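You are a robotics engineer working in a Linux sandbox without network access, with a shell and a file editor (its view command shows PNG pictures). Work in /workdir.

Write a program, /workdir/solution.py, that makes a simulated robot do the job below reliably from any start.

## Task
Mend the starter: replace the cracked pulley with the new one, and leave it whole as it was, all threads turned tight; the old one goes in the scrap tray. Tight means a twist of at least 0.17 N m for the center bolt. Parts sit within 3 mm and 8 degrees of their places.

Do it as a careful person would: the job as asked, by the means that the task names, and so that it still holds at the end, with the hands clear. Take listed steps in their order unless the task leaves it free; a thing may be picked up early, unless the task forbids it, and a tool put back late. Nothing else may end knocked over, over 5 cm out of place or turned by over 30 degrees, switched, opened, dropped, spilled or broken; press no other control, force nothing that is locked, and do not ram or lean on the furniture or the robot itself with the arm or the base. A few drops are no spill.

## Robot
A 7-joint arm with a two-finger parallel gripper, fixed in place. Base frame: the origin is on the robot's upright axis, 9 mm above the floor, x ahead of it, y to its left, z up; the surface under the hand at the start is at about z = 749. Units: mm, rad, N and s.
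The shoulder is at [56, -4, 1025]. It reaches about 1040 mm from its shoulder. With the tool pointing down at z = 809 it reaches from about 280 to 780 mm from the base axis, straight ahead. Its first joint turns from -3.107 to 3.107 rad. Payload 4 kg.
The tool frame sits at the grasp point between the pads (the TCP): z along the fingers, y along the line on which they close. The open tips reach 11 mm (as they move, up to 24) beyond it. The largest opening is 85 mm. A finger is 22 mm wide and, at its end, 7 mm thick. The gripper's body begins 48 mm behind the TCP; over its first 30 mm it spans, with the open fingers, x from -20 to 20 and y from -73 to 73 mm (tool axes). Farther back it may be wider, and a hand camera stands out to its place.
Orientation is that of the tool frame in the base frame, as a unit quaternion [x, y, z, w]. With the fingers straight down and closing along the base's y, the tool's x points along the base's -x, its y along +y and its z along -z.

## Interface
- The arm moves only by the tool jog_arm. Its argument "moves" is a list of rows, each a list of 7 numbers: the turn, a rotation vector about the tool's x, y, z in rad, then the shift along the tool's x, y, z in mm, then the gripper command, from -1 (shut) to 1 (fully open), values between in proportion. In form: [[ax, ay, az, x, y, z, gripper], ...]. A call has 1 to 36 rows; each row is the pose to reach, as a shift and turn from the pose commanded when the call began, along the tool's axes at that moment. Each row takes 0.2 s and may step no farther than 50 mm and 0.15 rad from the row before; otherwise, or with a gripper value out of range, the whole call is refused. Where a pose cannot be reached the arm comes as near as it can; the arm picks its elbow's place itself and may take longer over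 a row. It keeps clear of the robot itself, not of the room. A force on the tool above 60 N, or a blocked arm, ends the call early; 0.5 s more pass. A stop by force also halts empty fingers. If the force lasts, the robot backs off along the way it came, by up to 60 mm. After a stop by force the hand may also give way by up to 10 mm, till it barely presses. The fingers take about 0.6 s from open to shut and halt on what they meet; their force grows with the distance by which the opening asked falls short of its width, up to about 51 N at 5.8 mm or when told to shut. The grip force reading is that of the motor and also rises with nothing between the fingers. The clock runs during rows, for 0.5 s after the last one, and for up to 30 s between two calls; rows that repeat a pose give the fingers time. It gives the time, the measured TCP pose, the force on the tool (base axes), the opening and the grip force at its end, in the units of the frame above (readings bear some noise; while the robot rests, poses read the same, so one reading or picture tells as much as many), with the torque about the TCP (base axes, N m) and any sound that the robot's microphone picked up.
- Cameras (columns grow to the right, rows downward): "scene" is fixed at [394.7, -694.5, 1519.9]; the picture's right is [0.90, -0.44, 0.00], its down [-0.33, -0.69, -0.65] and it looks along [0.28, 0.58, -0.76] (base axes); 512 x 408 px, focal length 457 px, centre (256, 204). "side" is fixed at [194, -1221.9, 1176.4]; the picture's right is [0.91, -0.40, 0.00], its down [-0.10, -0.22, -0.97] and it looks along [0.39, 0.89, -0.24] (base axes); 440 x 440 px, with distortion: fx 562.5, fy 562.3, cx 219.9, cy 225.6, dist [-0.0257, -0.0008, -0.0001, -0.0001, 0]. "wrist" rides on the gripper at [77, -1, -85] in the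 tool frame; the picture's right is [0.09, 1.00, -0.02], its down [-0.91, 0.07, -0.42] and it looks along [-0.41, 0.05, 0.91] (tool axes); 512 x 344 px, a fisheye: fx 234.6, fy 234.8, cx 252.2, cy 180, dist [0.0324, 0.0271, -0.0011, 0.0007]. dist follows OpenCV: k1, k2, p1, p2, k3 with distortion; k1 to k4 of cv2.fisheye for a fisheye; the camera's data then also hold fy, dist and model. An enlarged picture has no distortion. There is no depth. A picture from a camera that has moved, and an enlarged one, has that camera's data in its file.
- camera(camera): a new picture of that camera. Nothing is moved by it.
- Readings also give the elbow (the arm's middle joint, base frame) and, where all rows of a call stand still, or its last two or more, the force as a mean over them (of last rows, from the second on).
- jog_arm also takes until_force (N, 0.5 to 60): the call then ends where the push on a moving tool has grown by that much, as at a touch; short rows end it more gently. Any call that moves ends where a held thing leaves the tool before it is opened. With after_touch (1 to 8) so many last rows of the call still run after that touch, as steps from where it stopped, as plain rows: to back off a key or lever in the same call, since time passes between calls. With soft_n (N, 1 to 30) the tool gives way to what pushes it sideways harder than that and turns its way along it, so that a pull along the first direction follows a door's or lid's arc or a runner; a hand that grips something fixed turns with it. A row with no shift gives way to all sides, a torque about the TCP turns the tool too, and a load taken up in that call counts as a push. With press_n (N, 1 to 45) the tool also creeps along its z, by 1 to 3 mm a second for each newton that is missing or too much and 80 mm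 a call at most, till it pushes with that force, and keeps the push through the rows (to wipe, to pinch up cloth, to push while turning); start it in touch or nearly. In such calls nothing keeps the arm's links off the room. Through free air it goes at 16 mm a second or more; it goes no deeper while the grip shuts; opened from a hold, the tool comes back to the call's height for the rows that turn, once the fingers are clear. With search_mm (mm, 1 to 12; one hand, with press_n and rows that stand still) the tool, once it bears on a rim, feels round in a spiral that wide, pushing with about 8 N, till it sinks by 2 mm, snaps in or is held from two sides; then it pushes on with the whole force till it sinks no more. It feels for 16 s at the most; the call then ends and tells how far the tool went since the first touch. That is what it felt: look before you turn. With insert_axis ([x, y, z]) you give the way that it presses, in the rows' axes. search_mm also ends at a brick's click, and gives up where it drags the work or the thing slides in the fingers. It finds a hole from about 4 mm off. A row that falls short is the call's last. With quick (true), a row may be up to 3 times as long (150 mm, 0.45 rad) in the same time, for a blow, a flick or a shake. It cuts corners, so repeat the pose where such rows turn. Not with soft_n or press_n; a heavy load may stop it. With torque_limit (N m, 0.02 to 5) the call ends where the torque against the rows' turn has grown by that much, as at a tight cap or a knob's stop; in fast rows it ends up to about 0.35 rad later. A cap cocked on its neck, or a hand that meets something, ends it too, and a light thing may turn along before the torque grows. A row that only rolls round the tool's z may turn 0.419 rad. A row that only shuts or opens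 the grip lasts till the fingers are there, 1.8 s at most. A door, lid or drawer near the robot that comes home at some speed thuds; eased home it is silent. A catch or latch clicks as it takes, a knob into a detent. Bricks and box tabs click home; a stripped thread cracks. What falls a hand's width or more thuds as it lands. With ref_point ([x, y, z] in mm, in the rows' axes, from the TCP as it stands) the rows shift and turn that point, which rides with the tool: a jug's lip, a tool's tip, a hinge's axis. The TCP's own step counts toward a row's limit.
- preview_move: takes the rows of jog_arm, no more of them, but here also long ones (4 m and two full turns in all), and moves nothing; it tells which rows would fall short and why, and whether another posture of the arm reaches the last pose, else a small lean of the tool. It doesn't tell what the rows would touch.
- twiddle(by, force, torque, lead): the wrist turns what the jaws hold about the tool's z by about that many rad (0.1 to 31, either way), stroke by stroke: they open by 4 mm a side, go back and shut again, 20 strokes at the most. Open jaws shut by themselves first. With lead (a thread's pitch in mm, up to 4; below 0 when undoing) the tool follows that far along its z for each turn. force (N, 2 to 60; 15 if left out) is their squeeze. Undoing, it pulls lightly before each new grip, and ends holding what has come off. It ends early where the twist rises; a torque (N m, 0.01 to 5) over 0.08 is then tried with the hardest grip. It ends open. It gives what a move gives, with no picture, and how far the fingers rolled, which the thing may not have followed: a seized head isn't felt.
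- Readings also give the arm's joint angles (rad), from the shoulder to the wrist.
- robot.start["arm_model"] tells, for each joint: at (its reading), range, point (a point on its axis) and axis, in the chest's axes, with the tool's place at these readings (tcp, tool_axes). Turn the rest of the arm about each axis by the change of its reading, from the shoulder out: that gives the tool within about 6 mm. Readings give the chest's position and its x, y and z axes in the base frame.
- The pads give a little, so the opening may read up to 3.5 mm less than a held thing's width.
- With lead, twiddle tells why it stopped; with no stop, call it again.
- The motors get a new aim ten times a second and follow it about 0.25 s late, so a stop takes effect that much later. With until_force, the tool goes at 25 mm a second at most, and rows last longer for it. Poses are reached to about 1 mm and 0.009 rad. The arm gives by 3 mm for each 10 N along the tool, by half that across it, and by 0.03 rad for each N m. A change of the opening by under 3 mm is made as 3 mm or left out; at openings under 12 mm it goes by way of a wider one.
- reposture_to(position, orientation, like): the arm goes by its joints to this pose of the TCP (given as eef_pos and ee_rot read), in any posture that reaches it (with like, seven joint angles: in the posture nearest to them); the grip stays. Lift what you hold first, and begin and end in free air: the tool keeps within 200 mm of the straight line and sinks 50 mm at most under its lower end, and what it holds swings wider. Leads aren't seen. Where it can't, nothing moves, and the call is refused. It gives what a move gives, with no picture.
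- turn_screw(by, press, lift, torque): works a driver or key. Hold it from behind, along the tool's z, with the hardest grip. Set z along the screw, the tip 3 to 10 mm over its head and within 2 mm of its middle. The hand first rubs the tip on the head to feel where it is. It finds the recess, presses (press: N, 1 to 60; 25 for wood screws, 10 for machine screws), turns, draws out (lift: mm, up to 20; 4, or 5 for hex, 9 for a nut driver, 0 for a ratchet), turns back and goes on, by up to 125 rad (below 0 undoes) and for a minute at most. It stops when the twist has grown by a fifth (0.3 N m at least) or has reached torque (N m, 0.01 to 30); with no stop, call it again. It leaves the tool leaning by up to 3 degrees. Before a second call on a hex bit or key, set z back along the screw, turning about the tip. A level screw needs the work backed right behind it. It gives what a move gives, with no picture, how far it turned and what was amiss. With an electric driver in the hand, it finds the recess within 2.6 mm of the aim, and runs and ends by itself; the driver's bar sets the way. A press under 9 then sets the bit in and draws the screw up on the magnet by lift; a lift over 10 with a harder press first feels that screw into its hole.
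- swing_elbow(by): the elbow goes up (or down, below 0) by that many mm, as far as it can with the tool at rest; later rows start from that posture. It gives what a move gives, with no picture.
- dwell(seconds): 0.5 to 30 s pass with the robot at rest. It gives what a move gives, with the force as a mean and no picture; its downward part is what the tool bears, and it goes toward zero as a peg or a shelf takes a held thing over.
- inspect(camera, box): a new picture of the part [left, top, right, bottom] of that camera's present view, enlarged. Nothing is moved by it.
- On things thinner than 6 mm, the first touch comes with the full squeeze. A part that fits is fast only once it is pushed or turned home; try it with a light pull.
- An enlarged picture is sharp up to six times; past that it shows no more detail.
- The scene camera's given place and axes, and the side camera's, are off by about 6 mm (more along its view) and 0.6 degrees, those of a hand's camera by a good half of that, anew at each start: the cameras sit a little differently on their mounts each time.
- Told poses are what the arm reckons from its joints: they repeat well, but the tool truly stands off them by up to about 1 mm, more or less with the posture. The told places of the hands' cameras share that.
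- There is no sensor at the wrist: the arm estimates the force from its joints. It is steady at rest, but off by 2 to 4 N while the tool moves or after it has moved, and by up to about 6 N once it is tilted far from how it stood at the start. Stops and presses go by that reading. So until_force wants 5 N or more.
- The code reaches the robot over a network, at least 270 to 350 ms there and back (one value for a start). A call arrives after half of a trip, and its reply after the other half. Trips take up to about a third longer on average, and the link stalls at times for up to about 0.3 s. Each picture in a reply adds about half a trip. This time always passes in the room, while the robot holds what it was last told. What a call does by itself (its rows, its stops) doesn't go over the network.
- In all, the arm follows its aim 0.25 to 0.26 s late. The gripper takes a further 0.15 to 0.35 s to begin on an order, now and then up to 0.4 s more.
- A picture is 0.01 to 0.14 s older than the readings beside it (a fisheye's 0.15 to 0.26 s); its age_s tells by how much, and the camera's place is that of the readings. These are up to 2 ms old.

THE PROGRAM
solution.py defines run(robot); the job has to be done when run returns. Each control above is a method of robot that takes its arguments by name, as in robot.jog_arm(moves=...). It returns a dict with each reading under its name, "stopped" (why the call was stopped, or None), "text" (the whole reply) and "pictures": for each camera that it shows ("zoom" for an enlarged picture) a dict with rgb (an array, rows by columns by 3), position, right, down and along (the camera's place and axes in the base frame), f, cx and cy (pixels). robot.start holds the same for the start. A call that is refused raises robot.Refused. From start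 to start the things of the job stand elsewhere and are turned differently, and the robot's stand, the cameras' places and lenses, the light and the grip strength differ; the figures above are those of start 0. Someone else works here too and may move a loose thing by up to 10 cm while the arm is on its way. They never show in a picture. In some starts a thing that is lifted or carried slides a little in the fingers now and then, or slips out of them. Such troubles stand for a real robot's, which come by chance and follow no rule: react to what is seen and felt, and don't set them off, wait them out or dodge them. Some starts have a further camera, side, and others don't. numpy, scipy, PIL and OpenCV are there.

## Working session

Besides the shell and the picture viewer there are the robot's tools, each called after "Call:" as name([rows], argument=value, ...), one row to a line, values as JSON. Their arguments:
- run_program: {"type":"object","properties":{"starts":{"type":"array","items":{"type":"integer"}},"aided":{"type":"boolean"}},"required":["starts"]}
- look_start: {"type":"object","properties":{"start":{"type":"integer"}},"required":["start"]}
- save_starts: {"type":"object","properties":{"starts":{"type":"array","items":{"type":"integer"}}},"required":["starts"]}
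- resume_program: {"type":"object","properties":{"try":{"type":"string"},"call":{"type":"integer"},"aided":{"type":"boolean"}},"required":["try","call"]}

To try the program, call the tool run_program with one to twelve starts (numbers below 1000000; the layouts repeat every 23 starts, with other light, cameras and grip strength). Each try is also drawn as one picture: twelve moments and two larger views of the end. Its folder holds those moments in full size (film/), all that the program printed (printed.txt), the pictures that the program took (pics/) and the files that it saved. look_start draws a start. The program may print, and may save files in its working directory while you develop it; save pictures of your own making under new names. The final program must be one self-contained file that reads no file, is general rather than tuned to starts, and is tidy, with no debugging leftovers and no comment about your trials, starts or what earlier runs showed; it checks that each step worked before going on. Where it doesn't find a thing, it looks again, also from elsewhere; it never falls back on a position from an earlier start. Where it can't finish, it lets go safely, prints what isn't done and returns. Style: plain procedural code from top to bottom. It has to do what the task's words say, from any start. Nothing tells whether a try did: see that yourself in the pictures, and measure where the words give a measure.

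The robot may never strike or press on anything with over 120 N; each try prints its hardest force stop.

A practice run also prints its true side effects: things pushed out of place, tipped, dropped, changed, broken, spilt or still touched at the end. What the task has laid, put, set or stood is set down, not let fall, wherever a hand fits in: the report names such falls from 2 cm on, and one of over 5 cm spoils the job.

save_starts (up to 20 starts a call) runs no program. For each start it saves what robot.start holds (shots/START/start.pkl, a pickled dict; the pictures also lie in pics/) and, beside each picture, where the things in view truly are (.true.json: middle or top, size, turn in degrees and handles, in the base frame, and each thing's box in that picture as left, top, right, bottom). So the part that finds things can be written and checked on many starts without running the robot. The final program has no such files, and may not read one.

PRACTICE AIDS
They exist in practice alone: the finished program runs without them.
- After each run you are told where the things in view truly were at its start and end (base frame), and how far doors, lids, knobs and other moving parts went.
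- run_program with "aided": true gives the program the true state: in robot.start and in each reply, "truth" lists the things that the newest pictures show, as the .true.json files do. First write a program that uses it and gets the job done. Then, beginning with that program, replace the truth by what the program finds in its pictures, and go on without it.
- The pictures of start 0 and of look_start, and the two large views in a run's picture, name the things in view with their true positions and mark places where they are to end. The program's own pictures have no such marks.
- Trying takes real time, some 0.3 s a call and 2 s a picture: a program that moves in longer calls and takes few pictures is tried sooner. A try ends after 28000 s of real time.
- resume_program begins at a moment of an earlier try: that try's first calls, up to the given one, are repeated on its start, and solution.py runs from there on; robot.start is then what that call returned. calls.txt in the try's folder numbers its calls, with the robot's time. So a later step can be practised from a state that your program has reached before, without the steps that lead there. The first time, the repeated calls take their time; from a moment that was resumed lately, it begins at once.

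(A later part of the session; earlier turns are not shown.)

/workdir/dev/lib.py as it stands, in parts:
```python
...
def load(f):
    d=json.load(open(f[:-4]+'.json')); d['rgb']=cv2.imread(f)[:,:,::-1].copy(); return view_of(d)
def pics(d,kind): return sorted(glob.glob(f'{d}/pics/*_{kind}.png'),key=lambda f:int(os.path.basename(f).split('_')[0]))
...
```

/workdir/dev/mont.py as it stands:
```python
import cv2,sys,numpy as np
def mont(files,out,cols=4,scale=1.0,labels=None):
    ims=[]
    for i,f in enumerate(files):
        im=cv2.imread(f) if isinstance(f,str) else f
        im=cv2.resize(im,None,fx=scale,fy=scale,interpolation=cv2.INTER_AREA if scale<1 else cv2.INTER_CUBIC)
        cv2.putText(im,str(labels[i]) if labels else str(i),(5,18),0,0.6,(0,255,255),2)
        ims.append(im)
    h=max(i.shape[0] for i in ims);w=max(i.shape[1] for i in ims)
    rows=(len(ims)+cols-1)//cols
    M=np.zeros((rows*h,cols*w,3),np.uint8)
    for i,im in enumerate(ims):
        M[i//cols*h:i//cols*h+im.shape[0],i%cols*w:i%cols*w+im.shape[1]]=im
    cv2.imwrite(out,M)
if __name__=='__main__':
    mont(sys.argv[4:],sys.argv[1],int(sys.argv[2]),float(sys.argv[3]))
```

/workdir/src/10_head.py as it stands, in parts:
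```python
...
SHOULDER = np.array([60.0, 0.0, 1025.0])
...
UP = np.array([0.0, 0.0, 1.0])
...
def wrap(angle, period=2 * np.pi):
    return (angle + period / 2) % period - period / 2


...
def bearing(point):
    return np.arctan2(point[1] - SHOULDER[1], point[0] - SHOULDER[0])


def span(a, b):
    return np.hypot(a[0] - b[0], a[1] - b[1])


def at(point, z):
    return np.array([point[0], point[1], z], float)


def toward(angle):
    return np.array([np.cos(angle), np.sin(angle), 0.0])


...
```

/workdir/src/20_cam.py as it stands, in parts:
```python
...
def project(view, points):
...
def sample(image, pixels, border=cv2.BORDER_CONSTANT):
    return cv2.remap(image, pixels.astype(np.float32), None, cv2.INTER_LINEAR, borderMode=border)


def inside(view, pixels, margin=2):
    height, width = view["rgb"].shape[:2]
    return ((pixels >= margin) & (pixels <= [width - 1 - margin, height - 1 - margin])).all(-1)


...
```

```bash
cd /workdir && cat dev/lib.py dev/t3.py dev/collect.py dev/aided.py
```

```text
import glob,json,sys,os,time
for f in sorted(glob.glob('/workdir/src/*.py')): exec(compile(open(f).read(),f,'exec'))
np.set_printoptions(precision=2,suppress=True,linewidth=170)
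sys.path.insert(0,'/workdir/dev')
from mont import mont
def load(f):
    d=json.load(open(f[:-4]+'.json')); d['rgb']=cv2.imread(f)[:,:,::-1].copy(); return view_of(d)
def pics(d,kind): return sorted(glob.glob(f'{d}/pics/*_{kind}.png'),key=lambda f:int(os.path.basename(f).split('_')[0]))
def bgr(v): return (v['rgb'] if isinstance(v,dict) else v)[:,:,::-1].copy()
def dots(im,px,col=(0,255,0),r=1):
    for p in np.reshape(px,(-1,2)):
        if np.all(np.abs(p)<5000): cv2.circle(im,(int(round(p[0]*8)),int(round(p[1]*8))),int(r*8),col,-1,cv2.LINE_AA,3)
    return im
from lib import *
for d in sorted(glob.glob('../runs/00[89]_*')):
    T={t['name']:t for t in json.load(open(d+'/truth.json'))}; t=T['pawl retainer']
    C=at(t['centre'],t['foot_top_z'][0]+2); s=T['cracked pulley']['size'][0]/116
    views=[load(f) for f in pics(d,'zoom')]
    t0=time.time()
    # coarse: centre in each view
    cs=[candidates(v,arc(42.5*s,0),C,20,[0.],np.arange(.88,1.12,.012),1)[0] for v in views]
    def rim(r): return np.r_[arc(r,-.3,shows=-1),arc(r,-1.5,shows=1)]
    seen=[];sups=[]
    for v,c in zip(views,cs):
        val,sup=snap([v],lambda v,x:draw(v,rim(42.5*s),c[0]+x,np.eye(3)),[5,5,10],(3,1.5,.8,.5)); sups.append(sup); seen.append((c[0]+val-v['eye'])@v['axes'])
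    sp=np.array([20,20,20,.1,3,3,3,.005,.005,.005])
    def res(u):
        x=u*sp
        return np.r_[np.concatenate([((C+x[:3]-w['eye'])@w['axes']-m*(1+x[3]))/.15 for w,m in zip([corrected(v,x[4:]) for v in views],seen)]),u]
    r=least_squares(res,np.zeros(10)); x0=r.x*sp
    val,sup=snap(views,lambda v,x:draw(corrected(v,(x+x0)[4:]),rim(42.5*s*(1+(x+x0)[3])),C+(x+x0)[:3],np.eye(3)),sp,(1,.5,.5))
    print(d[-8:],np.round(sups,2),'rms %.2f'%(np.std(r.fun[:-10])*.15),x0*[1,1,1,100,1,1,1,1e3,1e3,1e3],'|',(val)[:4]*[1,1,1,100],round(sup,2),round(time.time()-t0,1))
print(np.sqrt(np.diag(np.linalg.inv(r.jac.T@r.jac)))*sp*[1,1,1,100,1,1,1,1e3,1e3,1e3])

def ceiling(point):
    reach = span(point, SHOULDER)
    stretched = np.sqrt(max(730.0 ** 2 - reach ** 2, 0.0))
    folded = np.sqrt(max(UPPER_ARM ** 2 - (reach - 0.91 * FOREARM) ** 2, 0.0)) + 0.41 * FOREARM
    return SHOULDER[2] - HAND + (min(stretched, folded) if reach < 660 else stretched)

def note(reply):
    S["reply"] = reply
    return np.array(reply["eef_pos"], float), Rotation.from_quat(reply["ee_rot"]).as_matrix()

def follow(poses, **options):
    while poses:
        part, poses = poses[:20], poses[20:]
        rows = [[*map(float, turn_of(S["axes"].T @ axes)), *map(float, S["axes"].T @ (place - S["place"])), S["grip"]] for place, axes in part]
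        reply = S["robot"].jog_arm(moves=rows, **options)
        place, axes = note(reply)
        miss = place - part[-1][0]
        if reply["stopped"] or np.linalg.norm(miss) > 4:
            S["place"], S["axes"] = place, axes
            print('SHORT', reply['eef_pos'], reply['joint angles'])
            return False
        S["place"] = part[-1][0] + 0.25 * miss
        S["axes"] = part[-1][1] @ turn(0.25 * turn_of(part[-1][1].T @ axes))
    return True

def move(place, axes, pace=35):
    a, b = S['place'], np.array(place, float)
    ya = bearing(a) + S['reply']['joint angles'][6]; ya += wrap(heading(S['axes']) - ya)
    yb = bearing(b) + wrap(heading(axes) - bearing(b))
    la, lb = turn(-UP*ya) @ S['axes'], turn(-UP*yb) @ axes
    w = turn_of(la.T @ lb)
    n = int(np.ceil(1.3*max(np.linalg.norm(b-a)/pace, (abs(yb-ya)+np.linalg.norm(w))/0.14, 1)))
    ts = np.arange(1, n+1)/n; ts = ts - 0.3*np.sin(2*np.pi*ts)/(2*np.pi)
    poses = [(a+(b-a)*t, turn(UP*(ya+(yb-ya)*t)) @ la @ turn(w*t)) for t in ts]
    return follow(poses + poses[-1:])

def closeup(centre, radius):
    lens = dict(S["lens"], eye=S["place"] + S["axes"] @ S["lens"]["eye"], axes=S["axes"] @ S["lens"]["axes"])
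    pixels = project(lens, [centre + radius * toward(a) for a in np.arange(12) * np.pi / 6])
    size = lens["rgb"].shape[1::-1]
    box = [*np.clip(pixels.min(0), 0, size), *np.clip(pixels.max(0), 0, size)]
    return S["robot"].inspect(camera="wrist", box=[int(v) for v in box])

def run(robot):
    S['robot']=robot; S['place'],S['axes']=note(robot.start); S['grip']=1.0
    lens=view_of(robot.start['pictures']['wrist'])
    S['lens']=dict(lens,eye=S['axes'].T@(lens['eye']-S['place']),axes=S['axes'].T@lens['axes'])
    t=[t for t in robot.start['truth'] if t['name']=='pawl retainer'][0]
    import json; json.dump(robot.start['truth'],open('truth.json','w'))
    C=at(t['centre'],t['foot_top_z'][0]+2); az=bearing(C)
    move(at(S['place'],max(S['place'][2],min(1190,ceiling(S['place'])-30))),S['axes'])
    side=1 if bearing(S['place'])>az else -1
    for i,a in enumerate([az+.55*side,az-.55*side,az]):
        p=at(SHOULDER+540*toward(a),1200); R=downward(a,.55)
        if i==0:
            r=robot.reposture_to(position=p.tolist(),orientation=Rotation.from_matrix(R).as_quat().tolist(),like=[a,.2,0,1.3,0,1.1,0]); S['place'],S['axes']=note(r)
        move(p,R)
        robot.camera(camera='wrist')
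        if i==1: robot.camera(camera='scene')
    p=SHOULDER+min(span(C,SHOULDER),600)*toward(az); move(at(p,min(1150,ceiling(p))),downward(az))
    p=C-30*toward(az); move(at(p,min(ceiling(p),C[2]+150)),downward(az)); closeup(C,85)
    robot.camera(camera='wrist')
    for rel,sh in [(1.8,(0,-30)),(0,(-45,0)),(-1.8,(0,30))]:
        R=downward(az+rel); move(C+UP*65+R@[*sh,0],R); closeup(C,60)

def ceiling(point):
    reach = span(point, SHOULDER)
    stretched = np.sqrt(max(730.0 ** 2 - reach ** 2, 0.0))
    folded = np.sqrt(max(UPPER_ARM ** 2 - (reach - 0.91 * FOREARM) ** 2, 0.0)) + 0.41 * FOREARM
    return SHOULDER[2] - HAND + (min(stretched, folded) if reach < 660 else stretched)

def note(reply):
    S["reply"] = reply
    ex=[l for l in reply['text'].split('\n') if not l.startswith(('chest','elbow','joint','time_s','eef_pos','ee_rot','ft_force','torque','opening','grip_force','mean force','stopped in'))]
    if ex: log('  note',ex)
    return np.array(reply["eef_pos"], float), Rotation.from_quat(reply["ee_rot"]).as_matrix()

def follow(poses, **options):
    while poses:
        part, poses = poses[:20], poses[20:]
        rows = [[*map(float, turn_of(S["axes"].T @ axes)), *map(float, S["axes"].T @ (place - S["place"])), S["grip"]] for place, axes in part]
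        reply = S["robot"].jog_arm(moves=rows, **options)
        place, axes = note(reply)
        miss = place - part[-1][0]
        if reply["stopped"] or np.linalg.norm(miss) > 4:
            S["place"], S["axes"] = place, axes
            log('SHORT', reply['eef_pos'], reply['ft_force'], reply['opening'], (reply['stopped'] or 'reach')[:70])
            return False
        S["place"] = part[-1][0] + 0.25 * miss
        S["axes"] = part[-1][1] @ turn(0.25 * turn_of(part[-1][1].T @ axes))
    return True

def move(place, axes, pace=35):
    a, b = S['place'], np.array(place, float)
    ya = bearing(a) + S['reply']['joint angles'][6]; ya += wrap(heading(S['axes']) - ya)
    yb = bearing(b) + wrap(heading(axes) - bearing(b))
    la, lb = turn(-UP*ya) @ S['axes'], turn(-UP*yb) @ axes
    w = turn_of(la.T @ lb)
    n = int(np.ceil(1.3*max(np.linalg.norm(b-a)/pace, (abs(yb-ya)+np.linalg.norm(w))/0.14, 1)))
    ts = np.arange(1, n+1)/n; ts = ts - 0.3*np.sin(2*np.pi*ts)/(2*np.pi)
    poses = [(a+(b-a)*t, turn(UP*(ya+(yb-ya)*t)) @ la @ turn(w*t)) for t in ts]
    return follow(poses + poses[-1:])

def closeup(centre, radius):
    lens = dict(S["lens"], eye=S["place"] + S["axes"] @ S["lens"]["eye"], axes=S["axes"] @ S["lens"]["axes"])
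    pixels = project(lens, [centre + radius * toward(a) for a in np.arange(12) * np.pi / 6])
    size = lens["rgb"].shape[1::-1]
    box = [*np.clip(pixels.min(0), 0, size), *np.clip(pixels.max(0), 0, size)]
    return S["robot"].inspect(camera="wrist", box=[int(v) for v in box])


def log(*a):
    print(S.get('reply',{}).get('time_s'),*a,file=open('log.txt','a'))
T={}
def see(tag,centre,radius):
    r=closeup(centre,radius); S['n']=S.get('n',0)+1
    new={}
    for t in r['truth']:
        if 'centre' in t: new.setdefault(t['name'],[]).append(t)
        elif t['name']=='scrap tray': T['tray']=t
    T.update(new)
    import json
    print(json.dumps(dict(tag=tag,truth=r['truth'],pos=S['reply']['eef_pos'],rot=S['reply']['ee_rot'],opening=S['reply']['opening'])),file=open('seen.json','a'))
    log(tag,S['reply']['eef_pos'],S['reply']['opening'],[(x['name'][:10],x['centre'],x['yaw'],x['tilt']) for x in r['truth'] if 'centre' in x and np.linalg.norm(np.array(x['centre'])-centre)<radius+5])
def near(name,p): return min(T[name],key=lambda t:np.linalg.norm(np.array(t['centre'])-p))
def grip(w):
    S['grip']=w/42.5-1; follow([(S['place'],S['axes'])])
def line(p,step,**kw):
    a=S['place'];n=int(max(1,np.ceil(np.linalg.norm(p-a)/step)))
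    return follow([(a+(p-a)*k/n,S['axes']) for k in range(1,n+1)],**kw)
def hop(p,R,z,pace=30):
    move(at(S['place'],z),S['axes'],pace); move(at(p,z),R,pace); move(p,R,pace)
def nearyaw(y,p,period=np.pi): return bearing(p)+wrap(y-bearing(p),period)
def run(robot):
    rad=np.radians
    S['robot']=robot; S['place'],S['axes']=note(robot.start); S['grip']=1.0
    lens=view_of(robot.start['pictures']['wrist'])
    S['lens']=dict(lens,eye=S['axes'].T@(lens['eye']-S['place']),axes=S['axes'].T@lens['axes'])
    for t in robot.start['truth']:
        if 'centre' in t: T.setdefault(t['name'],[]).append(t)
        elif t['name']=='scrap tray': T['tray']=t
    z0=T['new pulley'][0]['foot_top_z'][0]; s=T['new pulley'][0]['size'][0]/119; h=(T['center bolt'][0]['foot_top_z'][1]-z0)/78.2
    C=at(T['pawl retainer'][0]['centre'],z0); az=bearing(C); Y=rad(T['cracked pulley'][0]['yaw'])
    move(at(S['place'],max(S['place'][2],min(1190,ceiling(S['place'])-30))),S['axes'])
    p=at(SHOULDER+540*toward(az),1200); R=downward(az,.55)
    S['place'],S['axes']=note(robot.reposture_to(position=p.tolist(),orientation=Rotation.from_matrix(R).as_quat().tolist(),like=[az,.2,0,1.3,0,1.1,0]))
    obs=[(t['centre'],max(t['size'][:2])/2+(115 if t['size'][2]>40 else 55)) for t in robot.camera(camera='wrist')['truth']+robot.start['truth'] if 'centre' in t]+[(C,180),(T['tray']['top'],160)]
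    def spot():
        g=[np.array([x,y,z0]) for x in range(200,700,10) for y in range(-600,400,10)]
        g=[q for q in g if 340<span(q,SHOULDER)<span(C,SHOULDER)-40 and all(span(q,o)>r for o,r in obs)]
        q=min(g,key=lambda q:span(q,C)); obs.append((q,90)); return q
    P1,P2=spot(),spot()
    p=SHOULDER+min(span(C,SHOULDER),600)*toward(az); move(at(p,min(1150,ceiling(p))),downward(az))
    R=downward(nearyaw(Y+np.pi/2,C)); S['grip']=-.3
    move(at(C,min(ceiling(C),z0+220)),R); move(C+UP*(78*h+45),R); see('bolt',C+UP*75*h,25)
    line(C+UP*(72*h+24),6)
    for i in range(6):
        r=robot.twiddle(by=-31,force=30,lead=-1.25); S['place'],S['axes']=note(r)
        if r['stopped']: break
    S['grip']=-1; line(S['place']-UP*12,1,until_force=5); grip(52*s); line(S['place']+UP*15,5)
    move(C+UP*(78*h+50),R); see('loose',C+UP*60*h,55)
    line(C+UP*(58*h+23),5,until_force=8); grip(0); line(S['place']+UP*30,3); see('ret held',S['place']-UP*25,50)
    hop(P1+UP*50,R,S['place'][2],20); see('ret held',S['place']-UP*25,50); line(P1+UP*15,1.5,until_force=5); grip(55); line(P1+UP*75,15); see('ret table',P1,55)
    S['grip']=36/42.5-1; hop(C+UP*(66*h+50),R,z0+66*h+50); see('open',C+UP*45*h,65); see('spring post',C+UP*60*h,20)
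    line(C+UP*(57.5*h+24),5,until_force=8); grip(0); line(S['place']+UP*25,3); see('spring held',S['place']-UP*20,22)
    hop(P2+UP*45,R,S['place'][2],20); see('spring held',S['place']-UP*20,22); line(P2+UP*15,1.5,until_force=5); grip(40); line(P2+UP*70,15); see('spring table',P2,40)
    Rp=downward(nearyaw(Y,C)); S['grip']=44/42.5-1; hop(C+UP*(66*h+50),Rp,z0+66*h+50)
    line(C+UP*(44*h+23),5,until_force=8); grip(0); line(S['place']+UP*55,3); see('old held',S['place']-UP*25,65)
    Q=np.array(T['tray']['top']); Rq=downward(heading(Rp)+bearing(Q)-az)
    hop(Q+UP*75,Rq,S['place'][2],20); see('old held',S['place']-UP*25,110); Q=np.array(T['tray']['top']); move(Q+UP*75,Rq); line(Q+UP*30,2,until_force=6); grip(45); line(Q+UP*100,15); grip(85); see('old tray',Q+UP*15,110)
    N=at(T['new pulley'][0]['centre'],z0)
    for i in range(2):
        hop(N+UP*90,downward(bearing(N)),z0+(120 if i==0 else 90)); see('new table',N+UP*15,70 if i else 150); t=T['new pulley'][0]; N=at(t['centre'],z0)
    Rn=downward(nearyaw(rad(t['yaw']),N)); S['grip']=44/42.5-1; move(N+UP*70,Rn); line(N+UP*(19*h+23),5,until_force=8); grip(0); line(S['place']+UP*20,4); see('new held',S['place']-UP*25,65)
    hop(C+UP*(85*h+35),Rp,z0+85*h+35,20); see('new held',S['place']-UP*25,65)
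    line(C+UP*(44*h+15),2,until_force=12); log('seat',S['place'][2]-z0-44*h-23); grip(44); line(C+UP*(66*h+45),10); grip(85); see('new seated',C+UP*42*h,65)
    for k in (0,1):
        Rq=downward(bearing(Q)); hop(Q+UP*85,Rq,z0+120); see('pawls tray',Q+UP*20,65)
        t=near('starter pawl',Q); A=np.array(t['centre']); goal=C+36*s*toward(Y+k*np.pi)+2.9*s*toward(Y+k*np.pi+np.pi/2)
        dy=Y+k*np.pi-rad(t['yaw'])
        ya=min([rad(t['yaw'])+np.pi/2,rad(t['yaw'])-np.pi/2],key=lambda y:max(abs(wrap(y-bearing(A))),abs(wrap(y+dy-az))))
        if k==0 and max(abs(wrap(ya-bearing(A))),abs(wrap(ya+dy-az)))>2: 
            t=max(T['starter pawl'],key=lambda u:span(u['centre'],A)); A=np.array(t['centre']); dy=Y-rad(t['yaw']); ya=nearyaw(rad(t['yaw'])+np.pi/2,A)
        o=4*toward(rad(t['yaw'])+np.pi/2); o2=4*toward(Y+k*np.pi+np.pi/2)
        S['grip']=15/42.5-1; move(A+o+UP*45,downward(ya)); line(A+o+UP*24.5,3,until_force=7); grip(0); line(S['place']+UP*20,3); see('pawl held',S['place']-UP*20,30)
        hop(goal+o2+UP*(46.5*h+40),downward(ya+dy),z0+105,20); see('pawl held',S['place']-UP*20,30)
        line(goal+o2+UP*(46.5*h+20),1.5,until_force=7); log('seat',S['place'][2]-z0-46.5*h-24.5); grip(14); line(S['place']+UP*35,6); S['grip']=1.0; move(C+UP*(66*h+45),R); see('pawl seated',C+UP*45*h,65)
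    hop(P2+UP*70,R,z0+120); see('spring table',P2,100); P2=at(T['friction spring'][0]['centre'],z0); S['grip']=36/42.5-1; move(P2+UP*50,R); line(P2+UP*27,4,until_force=8); grip(0)
    hop(C+UP*(66*h+37),R,z0+66*h+40,20); see('spring held',S['place']-UP*20,22); line(C+UP*(55*h+20),1.5,until_force=6); log('seat',S['place'][2]-z0-55*h-27); grip(36); line(S['place']+UP*35,8); see('spring post',C+UP*60*h,25)
    S['grip']=1.0; hop(P1+UP*75,R,z0+120); see('ret table',P1,100); P1=at(T['pawl retainer'][0]['centre'],z0); S['grip']=52/42.5-1; move(P1+UP*60,R); line(P1+UP*(4*h+23),4,until_force=8); grip(0)
    hop(C+UP*(70*h+35),R,z0+70*h+40,20); see('ret held',S['place']-UP*25,50); line(C+UP*(58*h+15),1.5,until_force=6); log('seat',S['place'][2]-z0-58*h-23); grip(52); line(C+UP*(78*h+50),8); see('loose',C+UP*60*h,55)
    t=T['center bolt'][0]; S['grip']=-.35; R=downward(nearyaw(rad(t['yaw'])+np.pi/2,C,np.pi/3)); move(S['place'],R); line(at(C,t['foot_top_z'][1]+18),5)
    for i in range(6):
        r=robot.twiddle(by=31,force=30,lead=1.25,torque=0.3); S['place'],S['axes']=note(r); log(r['eef_pos'],r['torque'])
        if r['stopped']: break
    S['grip']=-.3; line(S['place']+UP*30,5); S['grip']=1.0; move(S['place'],S['axes']); see('end',C+UP*60*h,65)
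```

View /workdir/start0/pics/000_scene.png

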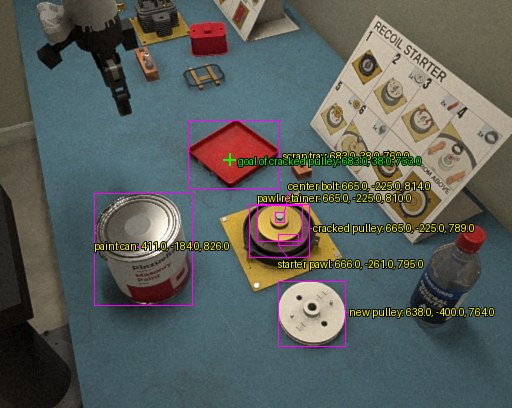

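```bash
cd /workdir && ls runs/009_start25 runs/009_start25/pics runs/010_start0 shots/3 shots/3/pics && cat runs/009_start25/truth.json | python3 -m json.tool | head -80 && cat dev/mont.py && nproc && free -g
```

```text
runs/009_start25:
calls.txt
film
film.png
pics
printed.txt
solution.py
truth.json

runs/009_start25/pics:
000_scene.json
000_scene.png
000_side.json
000_side.png
000_wrist.json
000_wrist.png
005_wrist.json
005_wrist.png
009_wrist.json
009_wrist.png
010_scene.json
010_scene.png
012_wrist.json
012_wrist.png
016_zoom.json
016_zoom.png
017_wrist.json
017_wrist.png
020_zoom.json
020_zoom.png
023_zoom.json
023_zoom.png
026_zoom.json
026_zoom.png

runs/010_start0:
calls.txt
film
film.png
log.txt
pics
printed.txt
seen.json
solution.py

shots/3:
pics
start.pkl

shots/3/pics:
000_scene.json
000_scene.png
000_scene.true.json
000_side.json
000_side.png
000_side.true.json
000_wrist.json
000_wrist.png
000_wrist.true.json
[
    {
        "name": "new pulley",
        "centre": [
            624.0,
            -391.0,
            773.0
        ],
        "size": [
            124.0,
            124.0,
            31.0
        ],
        "yaw": 9.0,
        "tilt": 0,
        "foot_top_z": [
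            758.0,
            789.0
        ]
    },
    {
        "name": "starter pawl",
        "centre": [
            706.0,
            -231.0,
            806.0
        ],
        "size": [
            13.0,
            46.0,
            11.0
        ],
        "yaw": -82.0,
        "tilt": 0,
        "foot_top_z": [
            800.0,
            812.0
        ]
    },
    {
        "name": "starter pawl",
        "centre": [
            690.0,
            -158.0,
            806.0
        ],
        "size": [
            13.0,
            46.0,
            11.0
        ],
        "yaw": 98.0,
        "tilt": 0,
        "foot_top_z": [
            800.0,
            812.0
        ]
    },
    {
        "name": "pawl retainer",
        "centre": [
            698.0,
            -195.0,
            822.0
        ],
        "size": [
            91.0,
            91.0,
            15.0
        ],
        "yaw": -82.0,
        "tilt": 0,
        "foot_top_z": [
            814.0,
            829.0
        ]
    },
    {
        "name": "center bolt",
        "centre": [
import cv2,sys,numpy as np
def mont(files,out,cols=4,scale=1.0,labels=None):
    ims=[]
    for i,f in enumerate(files):
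        im=cv2.imread(f) if isinstance(f,str) else f
        im=cv2.resize(im,None,fx=scale,fy=scale,interpolation=cv2.INTER_AREA if scale<1 else cv2.INTER_CUBIC)
        cv2.putText(im,str(labels[i]) if labels else str(i),(5,18),0,0.6,(0,255,255),2)
        ims.append(im)
    h=max(i.shape[0] for i in ims);w=max(i.shape[1] for i in ims)
    rows=(len(ims)+cols-1)//cols
    M=np.zeros((rows*h,cols*w,3),np.uint8)
    for i,im in enumerate(ims):
        M[i//cols*h:i//cols*h+im.shape[0],i%cols*w:i%cols*w+im.shape[1]]=im
    cv2.imwrite(out,M)
if __name__=='__main__':
    mont(sys.argv[4:],sys.argv[1],int(sys.argv[2]),float(sys.argv[3]))
2
               total        used        free      shared  buff/cache   available
Mem:               3           0           3           0           0           3
Swap:              0           0           0
```

```bash
cd /workdir/dev && cat > t4.py <<'EOF'
from lib import *
ims=[]
for d in sorted(glob.glob('../runs/00[89]_*'))[:15:3]:
    w=pics(d,'wrist'); s=pics(d,'scene')
    ims+= [cv2.imread(s[-1])[32:376]]+[cv2.imread(f) for f in w[1:4]]
mont(ims,'a.png',4,0.9)
EOF
python3 t4.py
```

```text
(no output)
```

View /workdir/dev/a.png

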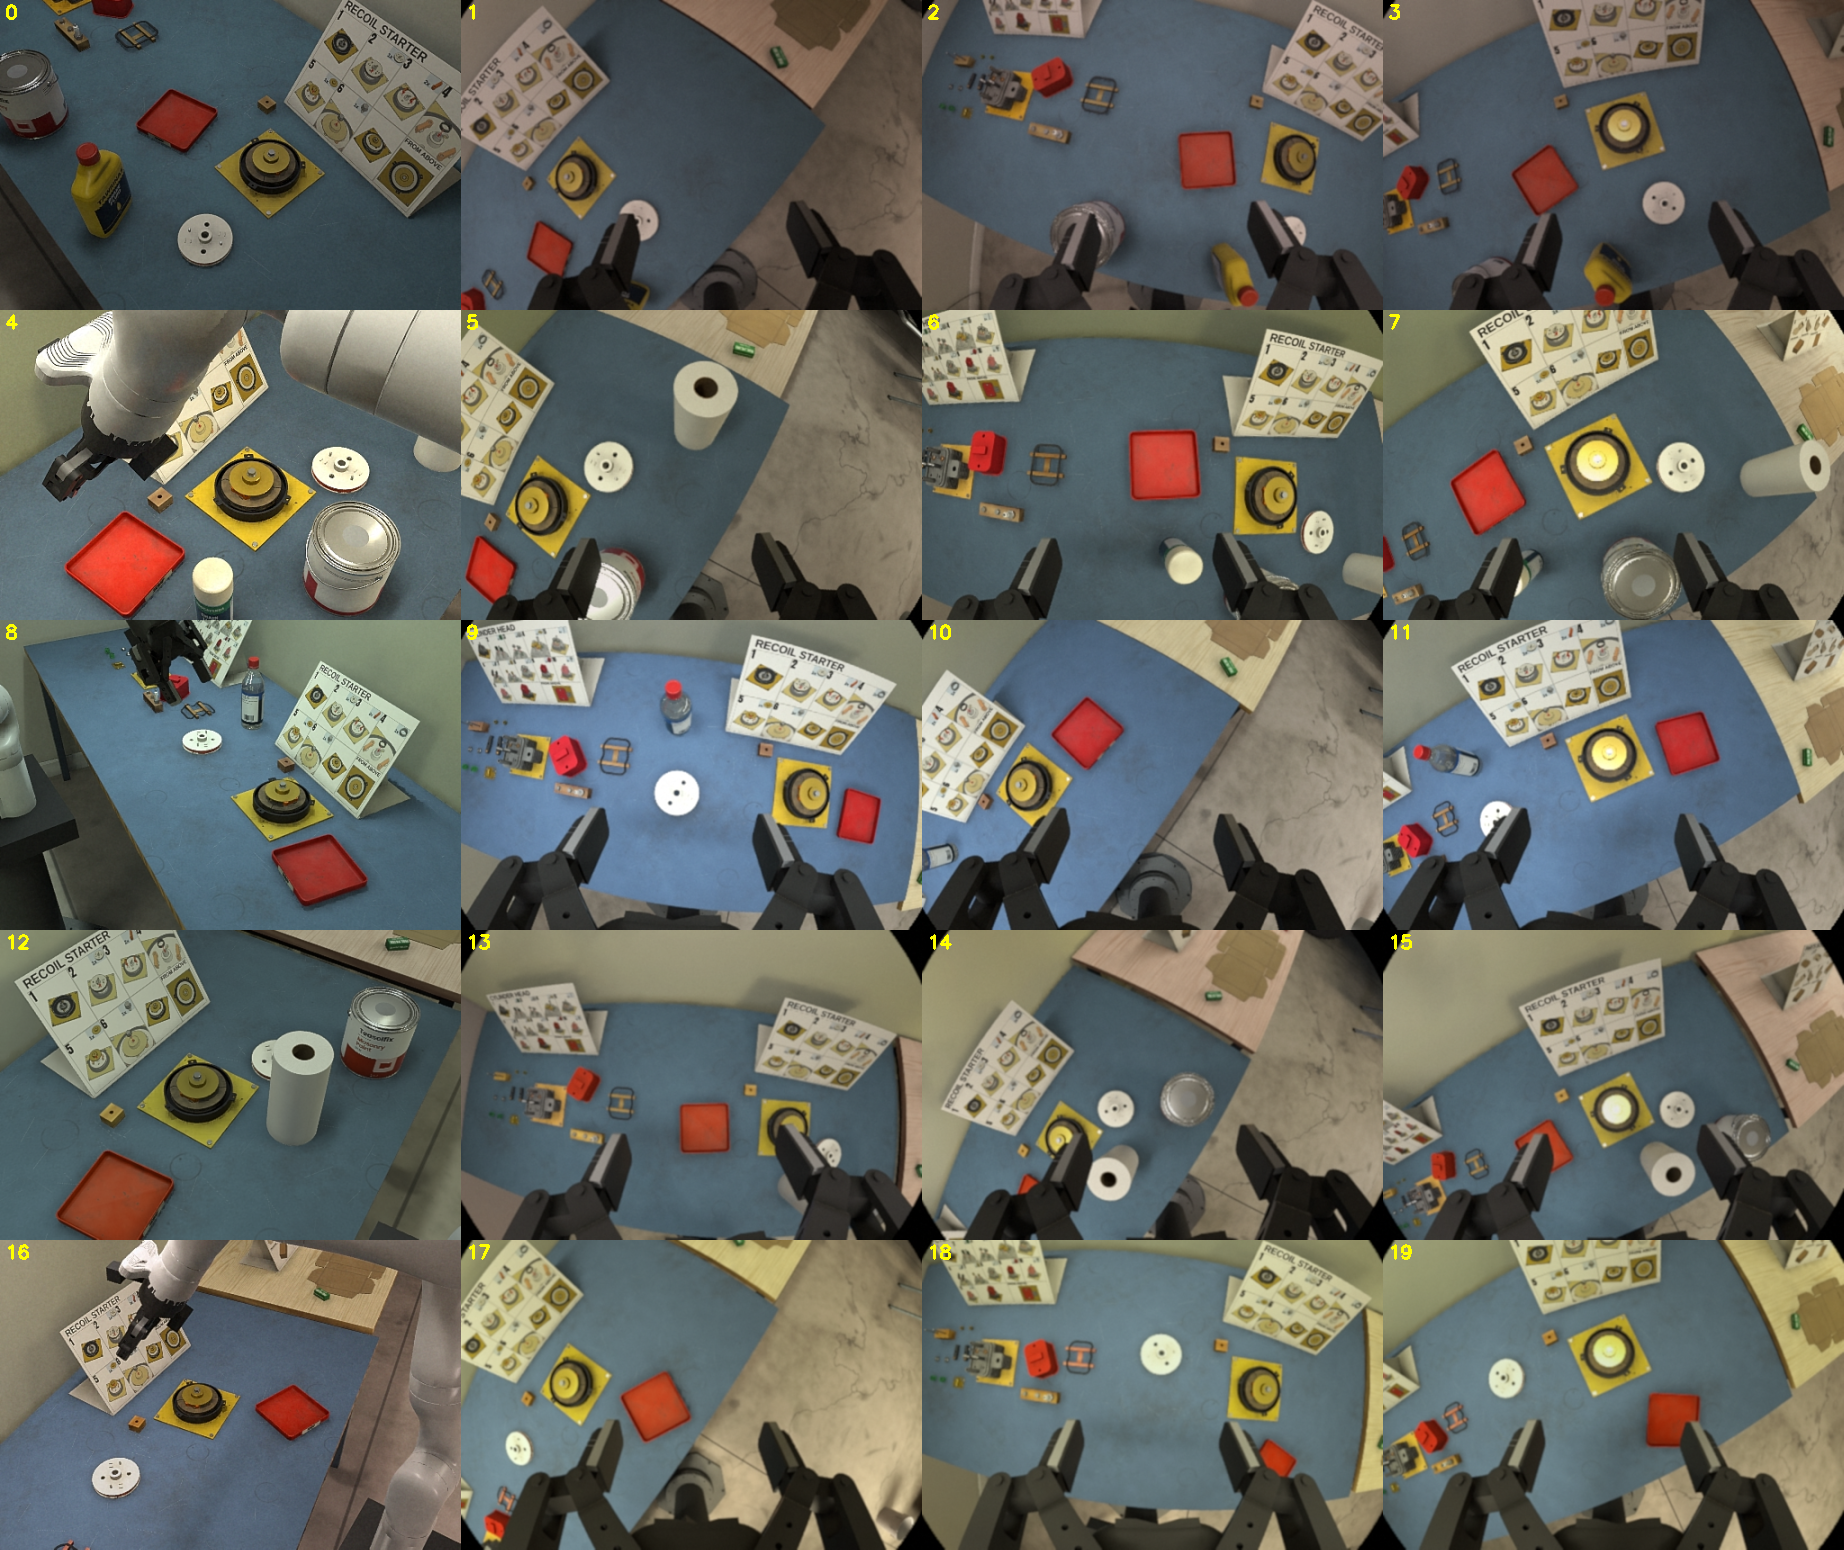

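```bash
cd /workdir/dev && cat > t5.py <<'EOF'
from lib import *
for n in range(23):
    T={}
    for f in glob.glob(f'../shots/{n}/pics/*.true.json'):
        j=json.load(open(f))
        for t in (j if isinstance(j,list) else j['things']): T[t['name']]=t
    def pb(p): return '%5.2f/%3d'%(bearing(p),span(p,SHOULDER))
    C=T['pawl retainer']['centre'];N=T['new pulley']['centre'];Q=T['scrap tray']['top']
    print(n,T['new pulley']['foot_top_z'][0],'C',pb(C),'N',pb(N),'Q',pb(Q),'yaw',T['cracked pulley']['yaw'],[ (k[:8],pb(t['centre']),int(t['size'][2]),int(min(span(t['centre'],x) for x in (C,N,Q))-max(t['size'][:2])/2)) for k,t in T.items() if 'centre' in t and k not in('new pulley','starter pawl','pawl retainer','center bolt','cracked pulley','friction spring')])
EOF
python3 t5.py; python3 - <<'EOF'
import json
j=json.load(open('/workdir/shots/3/pics/000_scene.true.json'))
for t in (j if isinstance(j,list) else j['things']):
    if 'centre' not in t: print(t)
EOF
```

```text
{'name': 'scrap tray', 'top': [679.0, 62.0, 798.0], 'size': [153.0, 153.0], 'yaw': -56.0}Traceback (most recent call last):
  File "/workdir/dev/t5.py", line 8, in <module>
    C=T['pawl retainer']['centre'];N=T['new pulley']['centre'];Q=T['scrap tray']['top']
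                                                                 ~~~~~~~~~~~~~~~^^^^^^^
KeyError: 'top'
```

```bash
cd /workdir/dev && sed -i "s/T\['scrap tray'\]\['top'\]/T['scrap tray'].get('top') or T['scrap tray'].get('centre') or [0,0,0]/; s/: T\[t\['name'\]\]=t/: T[t['name']]=dict(T.get(t['name'],{}),**t)/" t5.py && python3 t5.py
```

```text
0 749.0 C -0.36/645 N -0.61/702 Q  0.06/624 yaw -93.0 [('scrap tr', ' 0.06/624', 22, -79), ('brake fl', '-0.45/351', 220, 240)]
1 712.0 C -0.01/708 N -0.19/514 Q  0.36/629 yaw -77.0 [('scrap tr', ' 0.36/629', 20, -73), ('brake fl', ' 0.15/363', 218, 151)]
2 758.0 C -0.30/667 N -0.61/686 Q  0.15/666 yaw -82.0 [('scrap tr', ' 0.15/666', 23, -83), ('brake fl', '-0.16/438', 218, 184), ('paint ca', '-0.67/416', 152, 200)]
3 794.0 C -0.58/650 N -0.89/635 Q  0.10/622 yaw -99.0 []
4 730.0 C -0.17/609 N -0.51/662 Q  0.22/568 yaw -94.0 [('scrap tr', ' 0.22/568', 20, -72), ('brake fl', ' 0.41/355', 215, 174)]
5 720.0 C  0.19/599 N  0.56/655 Q -0.27/533 yaw -85.0 [('scrap tr', '-0.27/533', 21, -80), ('chain lu', ' 0.58/438', 183, 182), ('leaflet', ' 0.10/854', 276, 44)]
6 706.0 C -0.54/673 N  0.05/567 Q -0.85/761 yaw -95.0 []
7 727.0 C -0.95/674 N -1.36/680 Q -0.52/674 yaw -139.0 []
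8 663.0 C -0.41/680 N  0.04/615 Q -0.68/729 yaw -88.0 [('scrap tr', '-0.68/729', 20, -71), ('chain lu', '-0.88/490', 163, 236)]
9 806.0 C -0.23/680 N  0.18/575 Q -0.60/670 yaw -76.0 [('spark pl', '-0.15/446', 100, 197)]
10 641.0 C -0.50/582 N -0.83/604 Q -0.00/521 yaw -95.0 [('chain lu', '-0.69/404', 162, 171)]
11 791.0 C -0.15/608 N  0.33/630 Q -0.49/728 yaw -79.0 [('spray ca', ' 0.29/435', 203, 162)]
12 733.0 C -1.03/615 N -0.63/534 Q -1.32/683 yaw -129.0 [('spray ca', '-0.80/330', 184, 185), ('cover ga', '-0.16/706', 2, 276), ('spark pl', ' 0.02/649', 61, 381), ('paint ca', '-1.33/388', 147, 201)]
13 779.0 C -0.12/678 N -0.39/670 Q  0.44/705 yaw -79.0 [('mineral ', '-0.13/443', 263, 194), ('spark pl', ' 0.13/512', 102, 205)]
14 738.0 C -0.69/633 N -1.10/535 Q -0.15/660 yaw -102.0 []
15 695.0 C -0.57/651 N -0.93/530 Q -0.16/609 yaw -104.0 [('spark pl', '-0.38/328', 93, 282)]
16 658.0 C -0.51/590 N -0.80/427 Q -0.08/520 yaw -102.0 [('scrap tr', '-0.08/520', 20, -72), ('leaflet', '-0.58/821', 244, 43)]
17 678.0 C -0.29/686 N  0.20/688 Q -0.67/529 yaw -80.0 [('scrap tr', '-0.67/529', 22, -80)]
18 756.0 C -0.53/617 N -0.81/685 Q  0.02/596 yaw -104.0 []
19 749.0 C -0.35/644 N -0.56/730 Q  0.01/520 yaw -84.0 [('paint ca', '-0.64/421', 151, 195)]
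20 804.0 C -0.99/650 N -1.26/702 Q -0.57/657 yaw -148.0 [('scrap tr', '-0.57/657', 21, -84)]
21 737.0 C -0.26/643 N -0.54/679 Q  0.35/656 yaw -81.0 [('chain lu', '-0.28/416', 170, 195)]
22 743.0 C -0.29/619 N  0.21/538 Q -0.66/700 yaw -88.0 []
```

```bash
cd /workdir/dev && cat > t6.py <<'EOF'
from lib import *
d='../runs/'+sys.argv[1]
z=pics(d,'zoom'); L=[json.loads(l) for l in open(d+'/seen.json')]
idx=[int(a) for a in sys.argv[2:]] or range(len(z))
mont([z[i] for i in idx],'a.png',7 if len(idx)>12 else 4,0.55 if len(idx)>12 else .95,[f"{i} {L[i]['tag']}" for i in idx])
EOF
python3 t6.py 010_start4
```

```text
(no output)
```

View /workdir/dev/a.png

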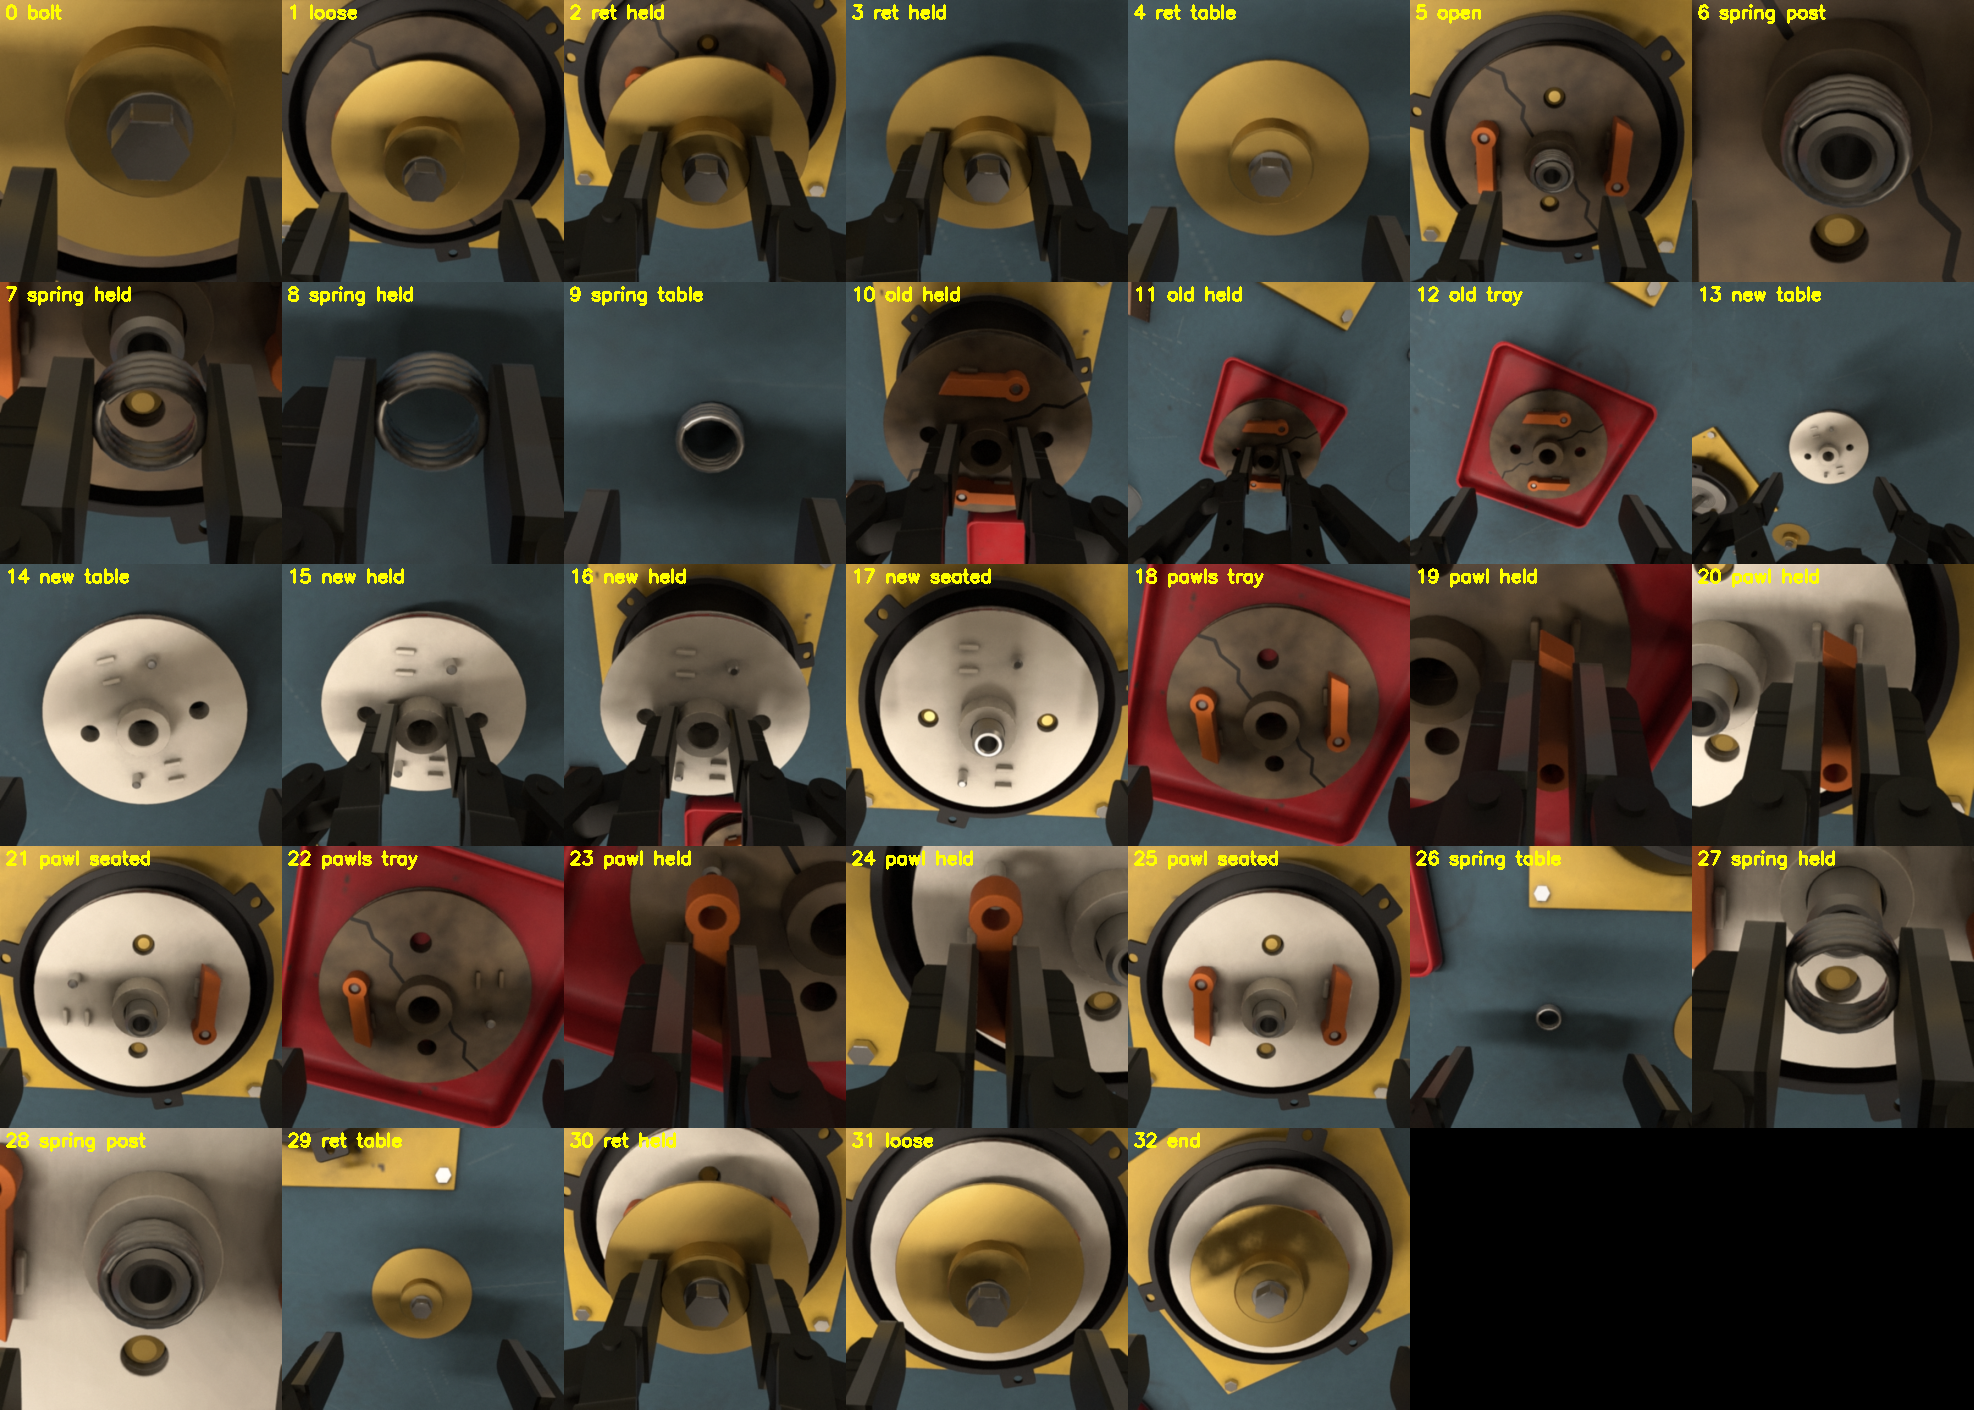

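```bash
cd /workdir/dev && cat > t7.py <<'EOF'
from lib import *
import collections
D=collections.defaultdict(list)
def add(T,views):
    z=T['new pulley']['foot_top_z'][0]; C=at(T['pawl retainer']['centre'],z);N=at(T['new pulley']['centre'],z);Q=at(T['scrap tray'].get('top') or T['scrap tray']['centre'],z)
    ring=lambda c,r,h:np.array([c+r*toward(a)+UP*h for a in np.arange(24)*np.pi/12])
    for kind,v in views:
        for name,p in dict(plate=ring(C,90,3),disc=ring(C,30,55),house=ring(C,69,40),old=ring(C,50,40),new=ring(N,47,15),tray=ring(Q,45,4),table=np.r_[ring(C,170,0),ring(N,100,0),ring(Q,140,0)]).items():
            px=project(v,p); ok=inside(v,px)
            if ok.mean()>.9: D[kind,name].append(np.median(sample(v['rgb'],px[None])[0][ok],0))
for n in range(23):
    T={}
    for f in glob.glob(f'../shots/{n}/pics/*.true.json'):
        j=json.load(open(f))
        for t in (j if isinstance(j,list) else j['things']): T[t['name']]=dict(T.get(t['name'],{}),**t)
    add(T,[('scene',load(f'../shots/{n}/pics/000_scene.png'))])
for d in sorted(glob.glob('../runs/00[89]_*')):
    T={t['name']:t for t in json.load(open(d+'/truth.json'))}
    add(T,[('scene',load(pics(d,'scene')[-1])),('wrist',load(pics(d,'wrist')[3]))])
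for k,v in D.items():
    v=np.array(v,np.float32); hsv=cv2.cvtColor(v[None]/255,cv2.COLOR_RGB2HSV)[0]; hsv[:,0]=wrap(hsv[:,0]-120,360)+120
    print(k,len(v),'H',np.percentile(hsv[:,0],[0,10,50,90,100]).round(),'S',np.percentile(hsv[:,1],[0,10,50,90,100]),'V',np.percentile(hsv[:,2],[0,10,50,90,100]))
EOF
python3 t7.py
```

```text
('scene', 'plate') 38 H [35. 40. 47. 56. 77.] S [0.29 0.47 0.63 0.82 0.89] V [0.3  0.36 0.54 0.68 0.75]
('scene', 'disc') 38 H [31. 37. 45. 50. 63.] S [0.35 0.54 0.62 0.76 0.8 ] V [0.2  0.44 0.54 0.68 0.76]
('scene', 'house') 38 H [ 25.  33.  44.  92. 120.] S [0.02 0.15 0.38 0.55 0.72] V [0.1  0.13 0.19 0.35 0.42]
('scene', 'old') 38 H [29. 31. 40. 49. 56.] S [0.25 0.33 0.44 0.6  0.74] V [0.25 0.27 0.35 0.42 0.52]
('scene', 'new') 38 H [ 20.  32.  47.  63. 111.] S [0.06 0.09 0.13 0.2  0.24] V [0.06 0.61 0.81 0.96 1.  ]
('scene', 'tray') 38 H [-12.  -4.   5.  10.  16.] S [0.63 0.68 0.76 0.87 0.93] V [0.49 0.54 0.64 0.78 0.96]
('scene', 'table') 38 H [177. 184. 197. 217. 226.] S [0.13 0.18 0.25 0.31 0.34] V [0.29 0.32 0.39 0.48 0.53]
('wrist', 'plate') 15 H [36. 36. 43. 50. 52.] S [0.51 0.54 0.65 0.72 0.73] V [0.49 0.53 0.61 0.77 0.82]
('wrist', 'disc') 15 H [36. 40. 56. 62. 66.] S [0.01 0.14 0.5  0.58 0.64] V [0.74 0.85 0.95 1.   1.  ]
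('wrist', 'house') 15 H [-13.  20.  43.  47.  52.] S [0.12 0.24 0.39 0.61 0.67] V [0.11 0.17 0.23 0.6  0.86]
('wrist', 'old') 15 H [19. 23. 32. 43. 45.] S [0.3  0.32 0.37 0.47 0.51] V [0.27 0.36 0.44 0.51 0.53]
('wrist', 'new') 15 H [-22.   3.  34.  69.  79.] S [0.01 0.03 0.15 0.18 0.23] V [0.67 0.69 0.82 0.99 1.  ]
('wrist', 'tray') 15 H [-8. -6.  5. 13. 19.] S [0.66 0.7  0.77 0.87 0.88] V [0.52 0.55 0.63 0.8  0.84]
('wrist', 'table') 15 H [184. 192. 208. 219. 230.] S [0.14 0.18 0.25 0.3  0.33] V [0.32 0.32 0.4  0.5  0.54]
```

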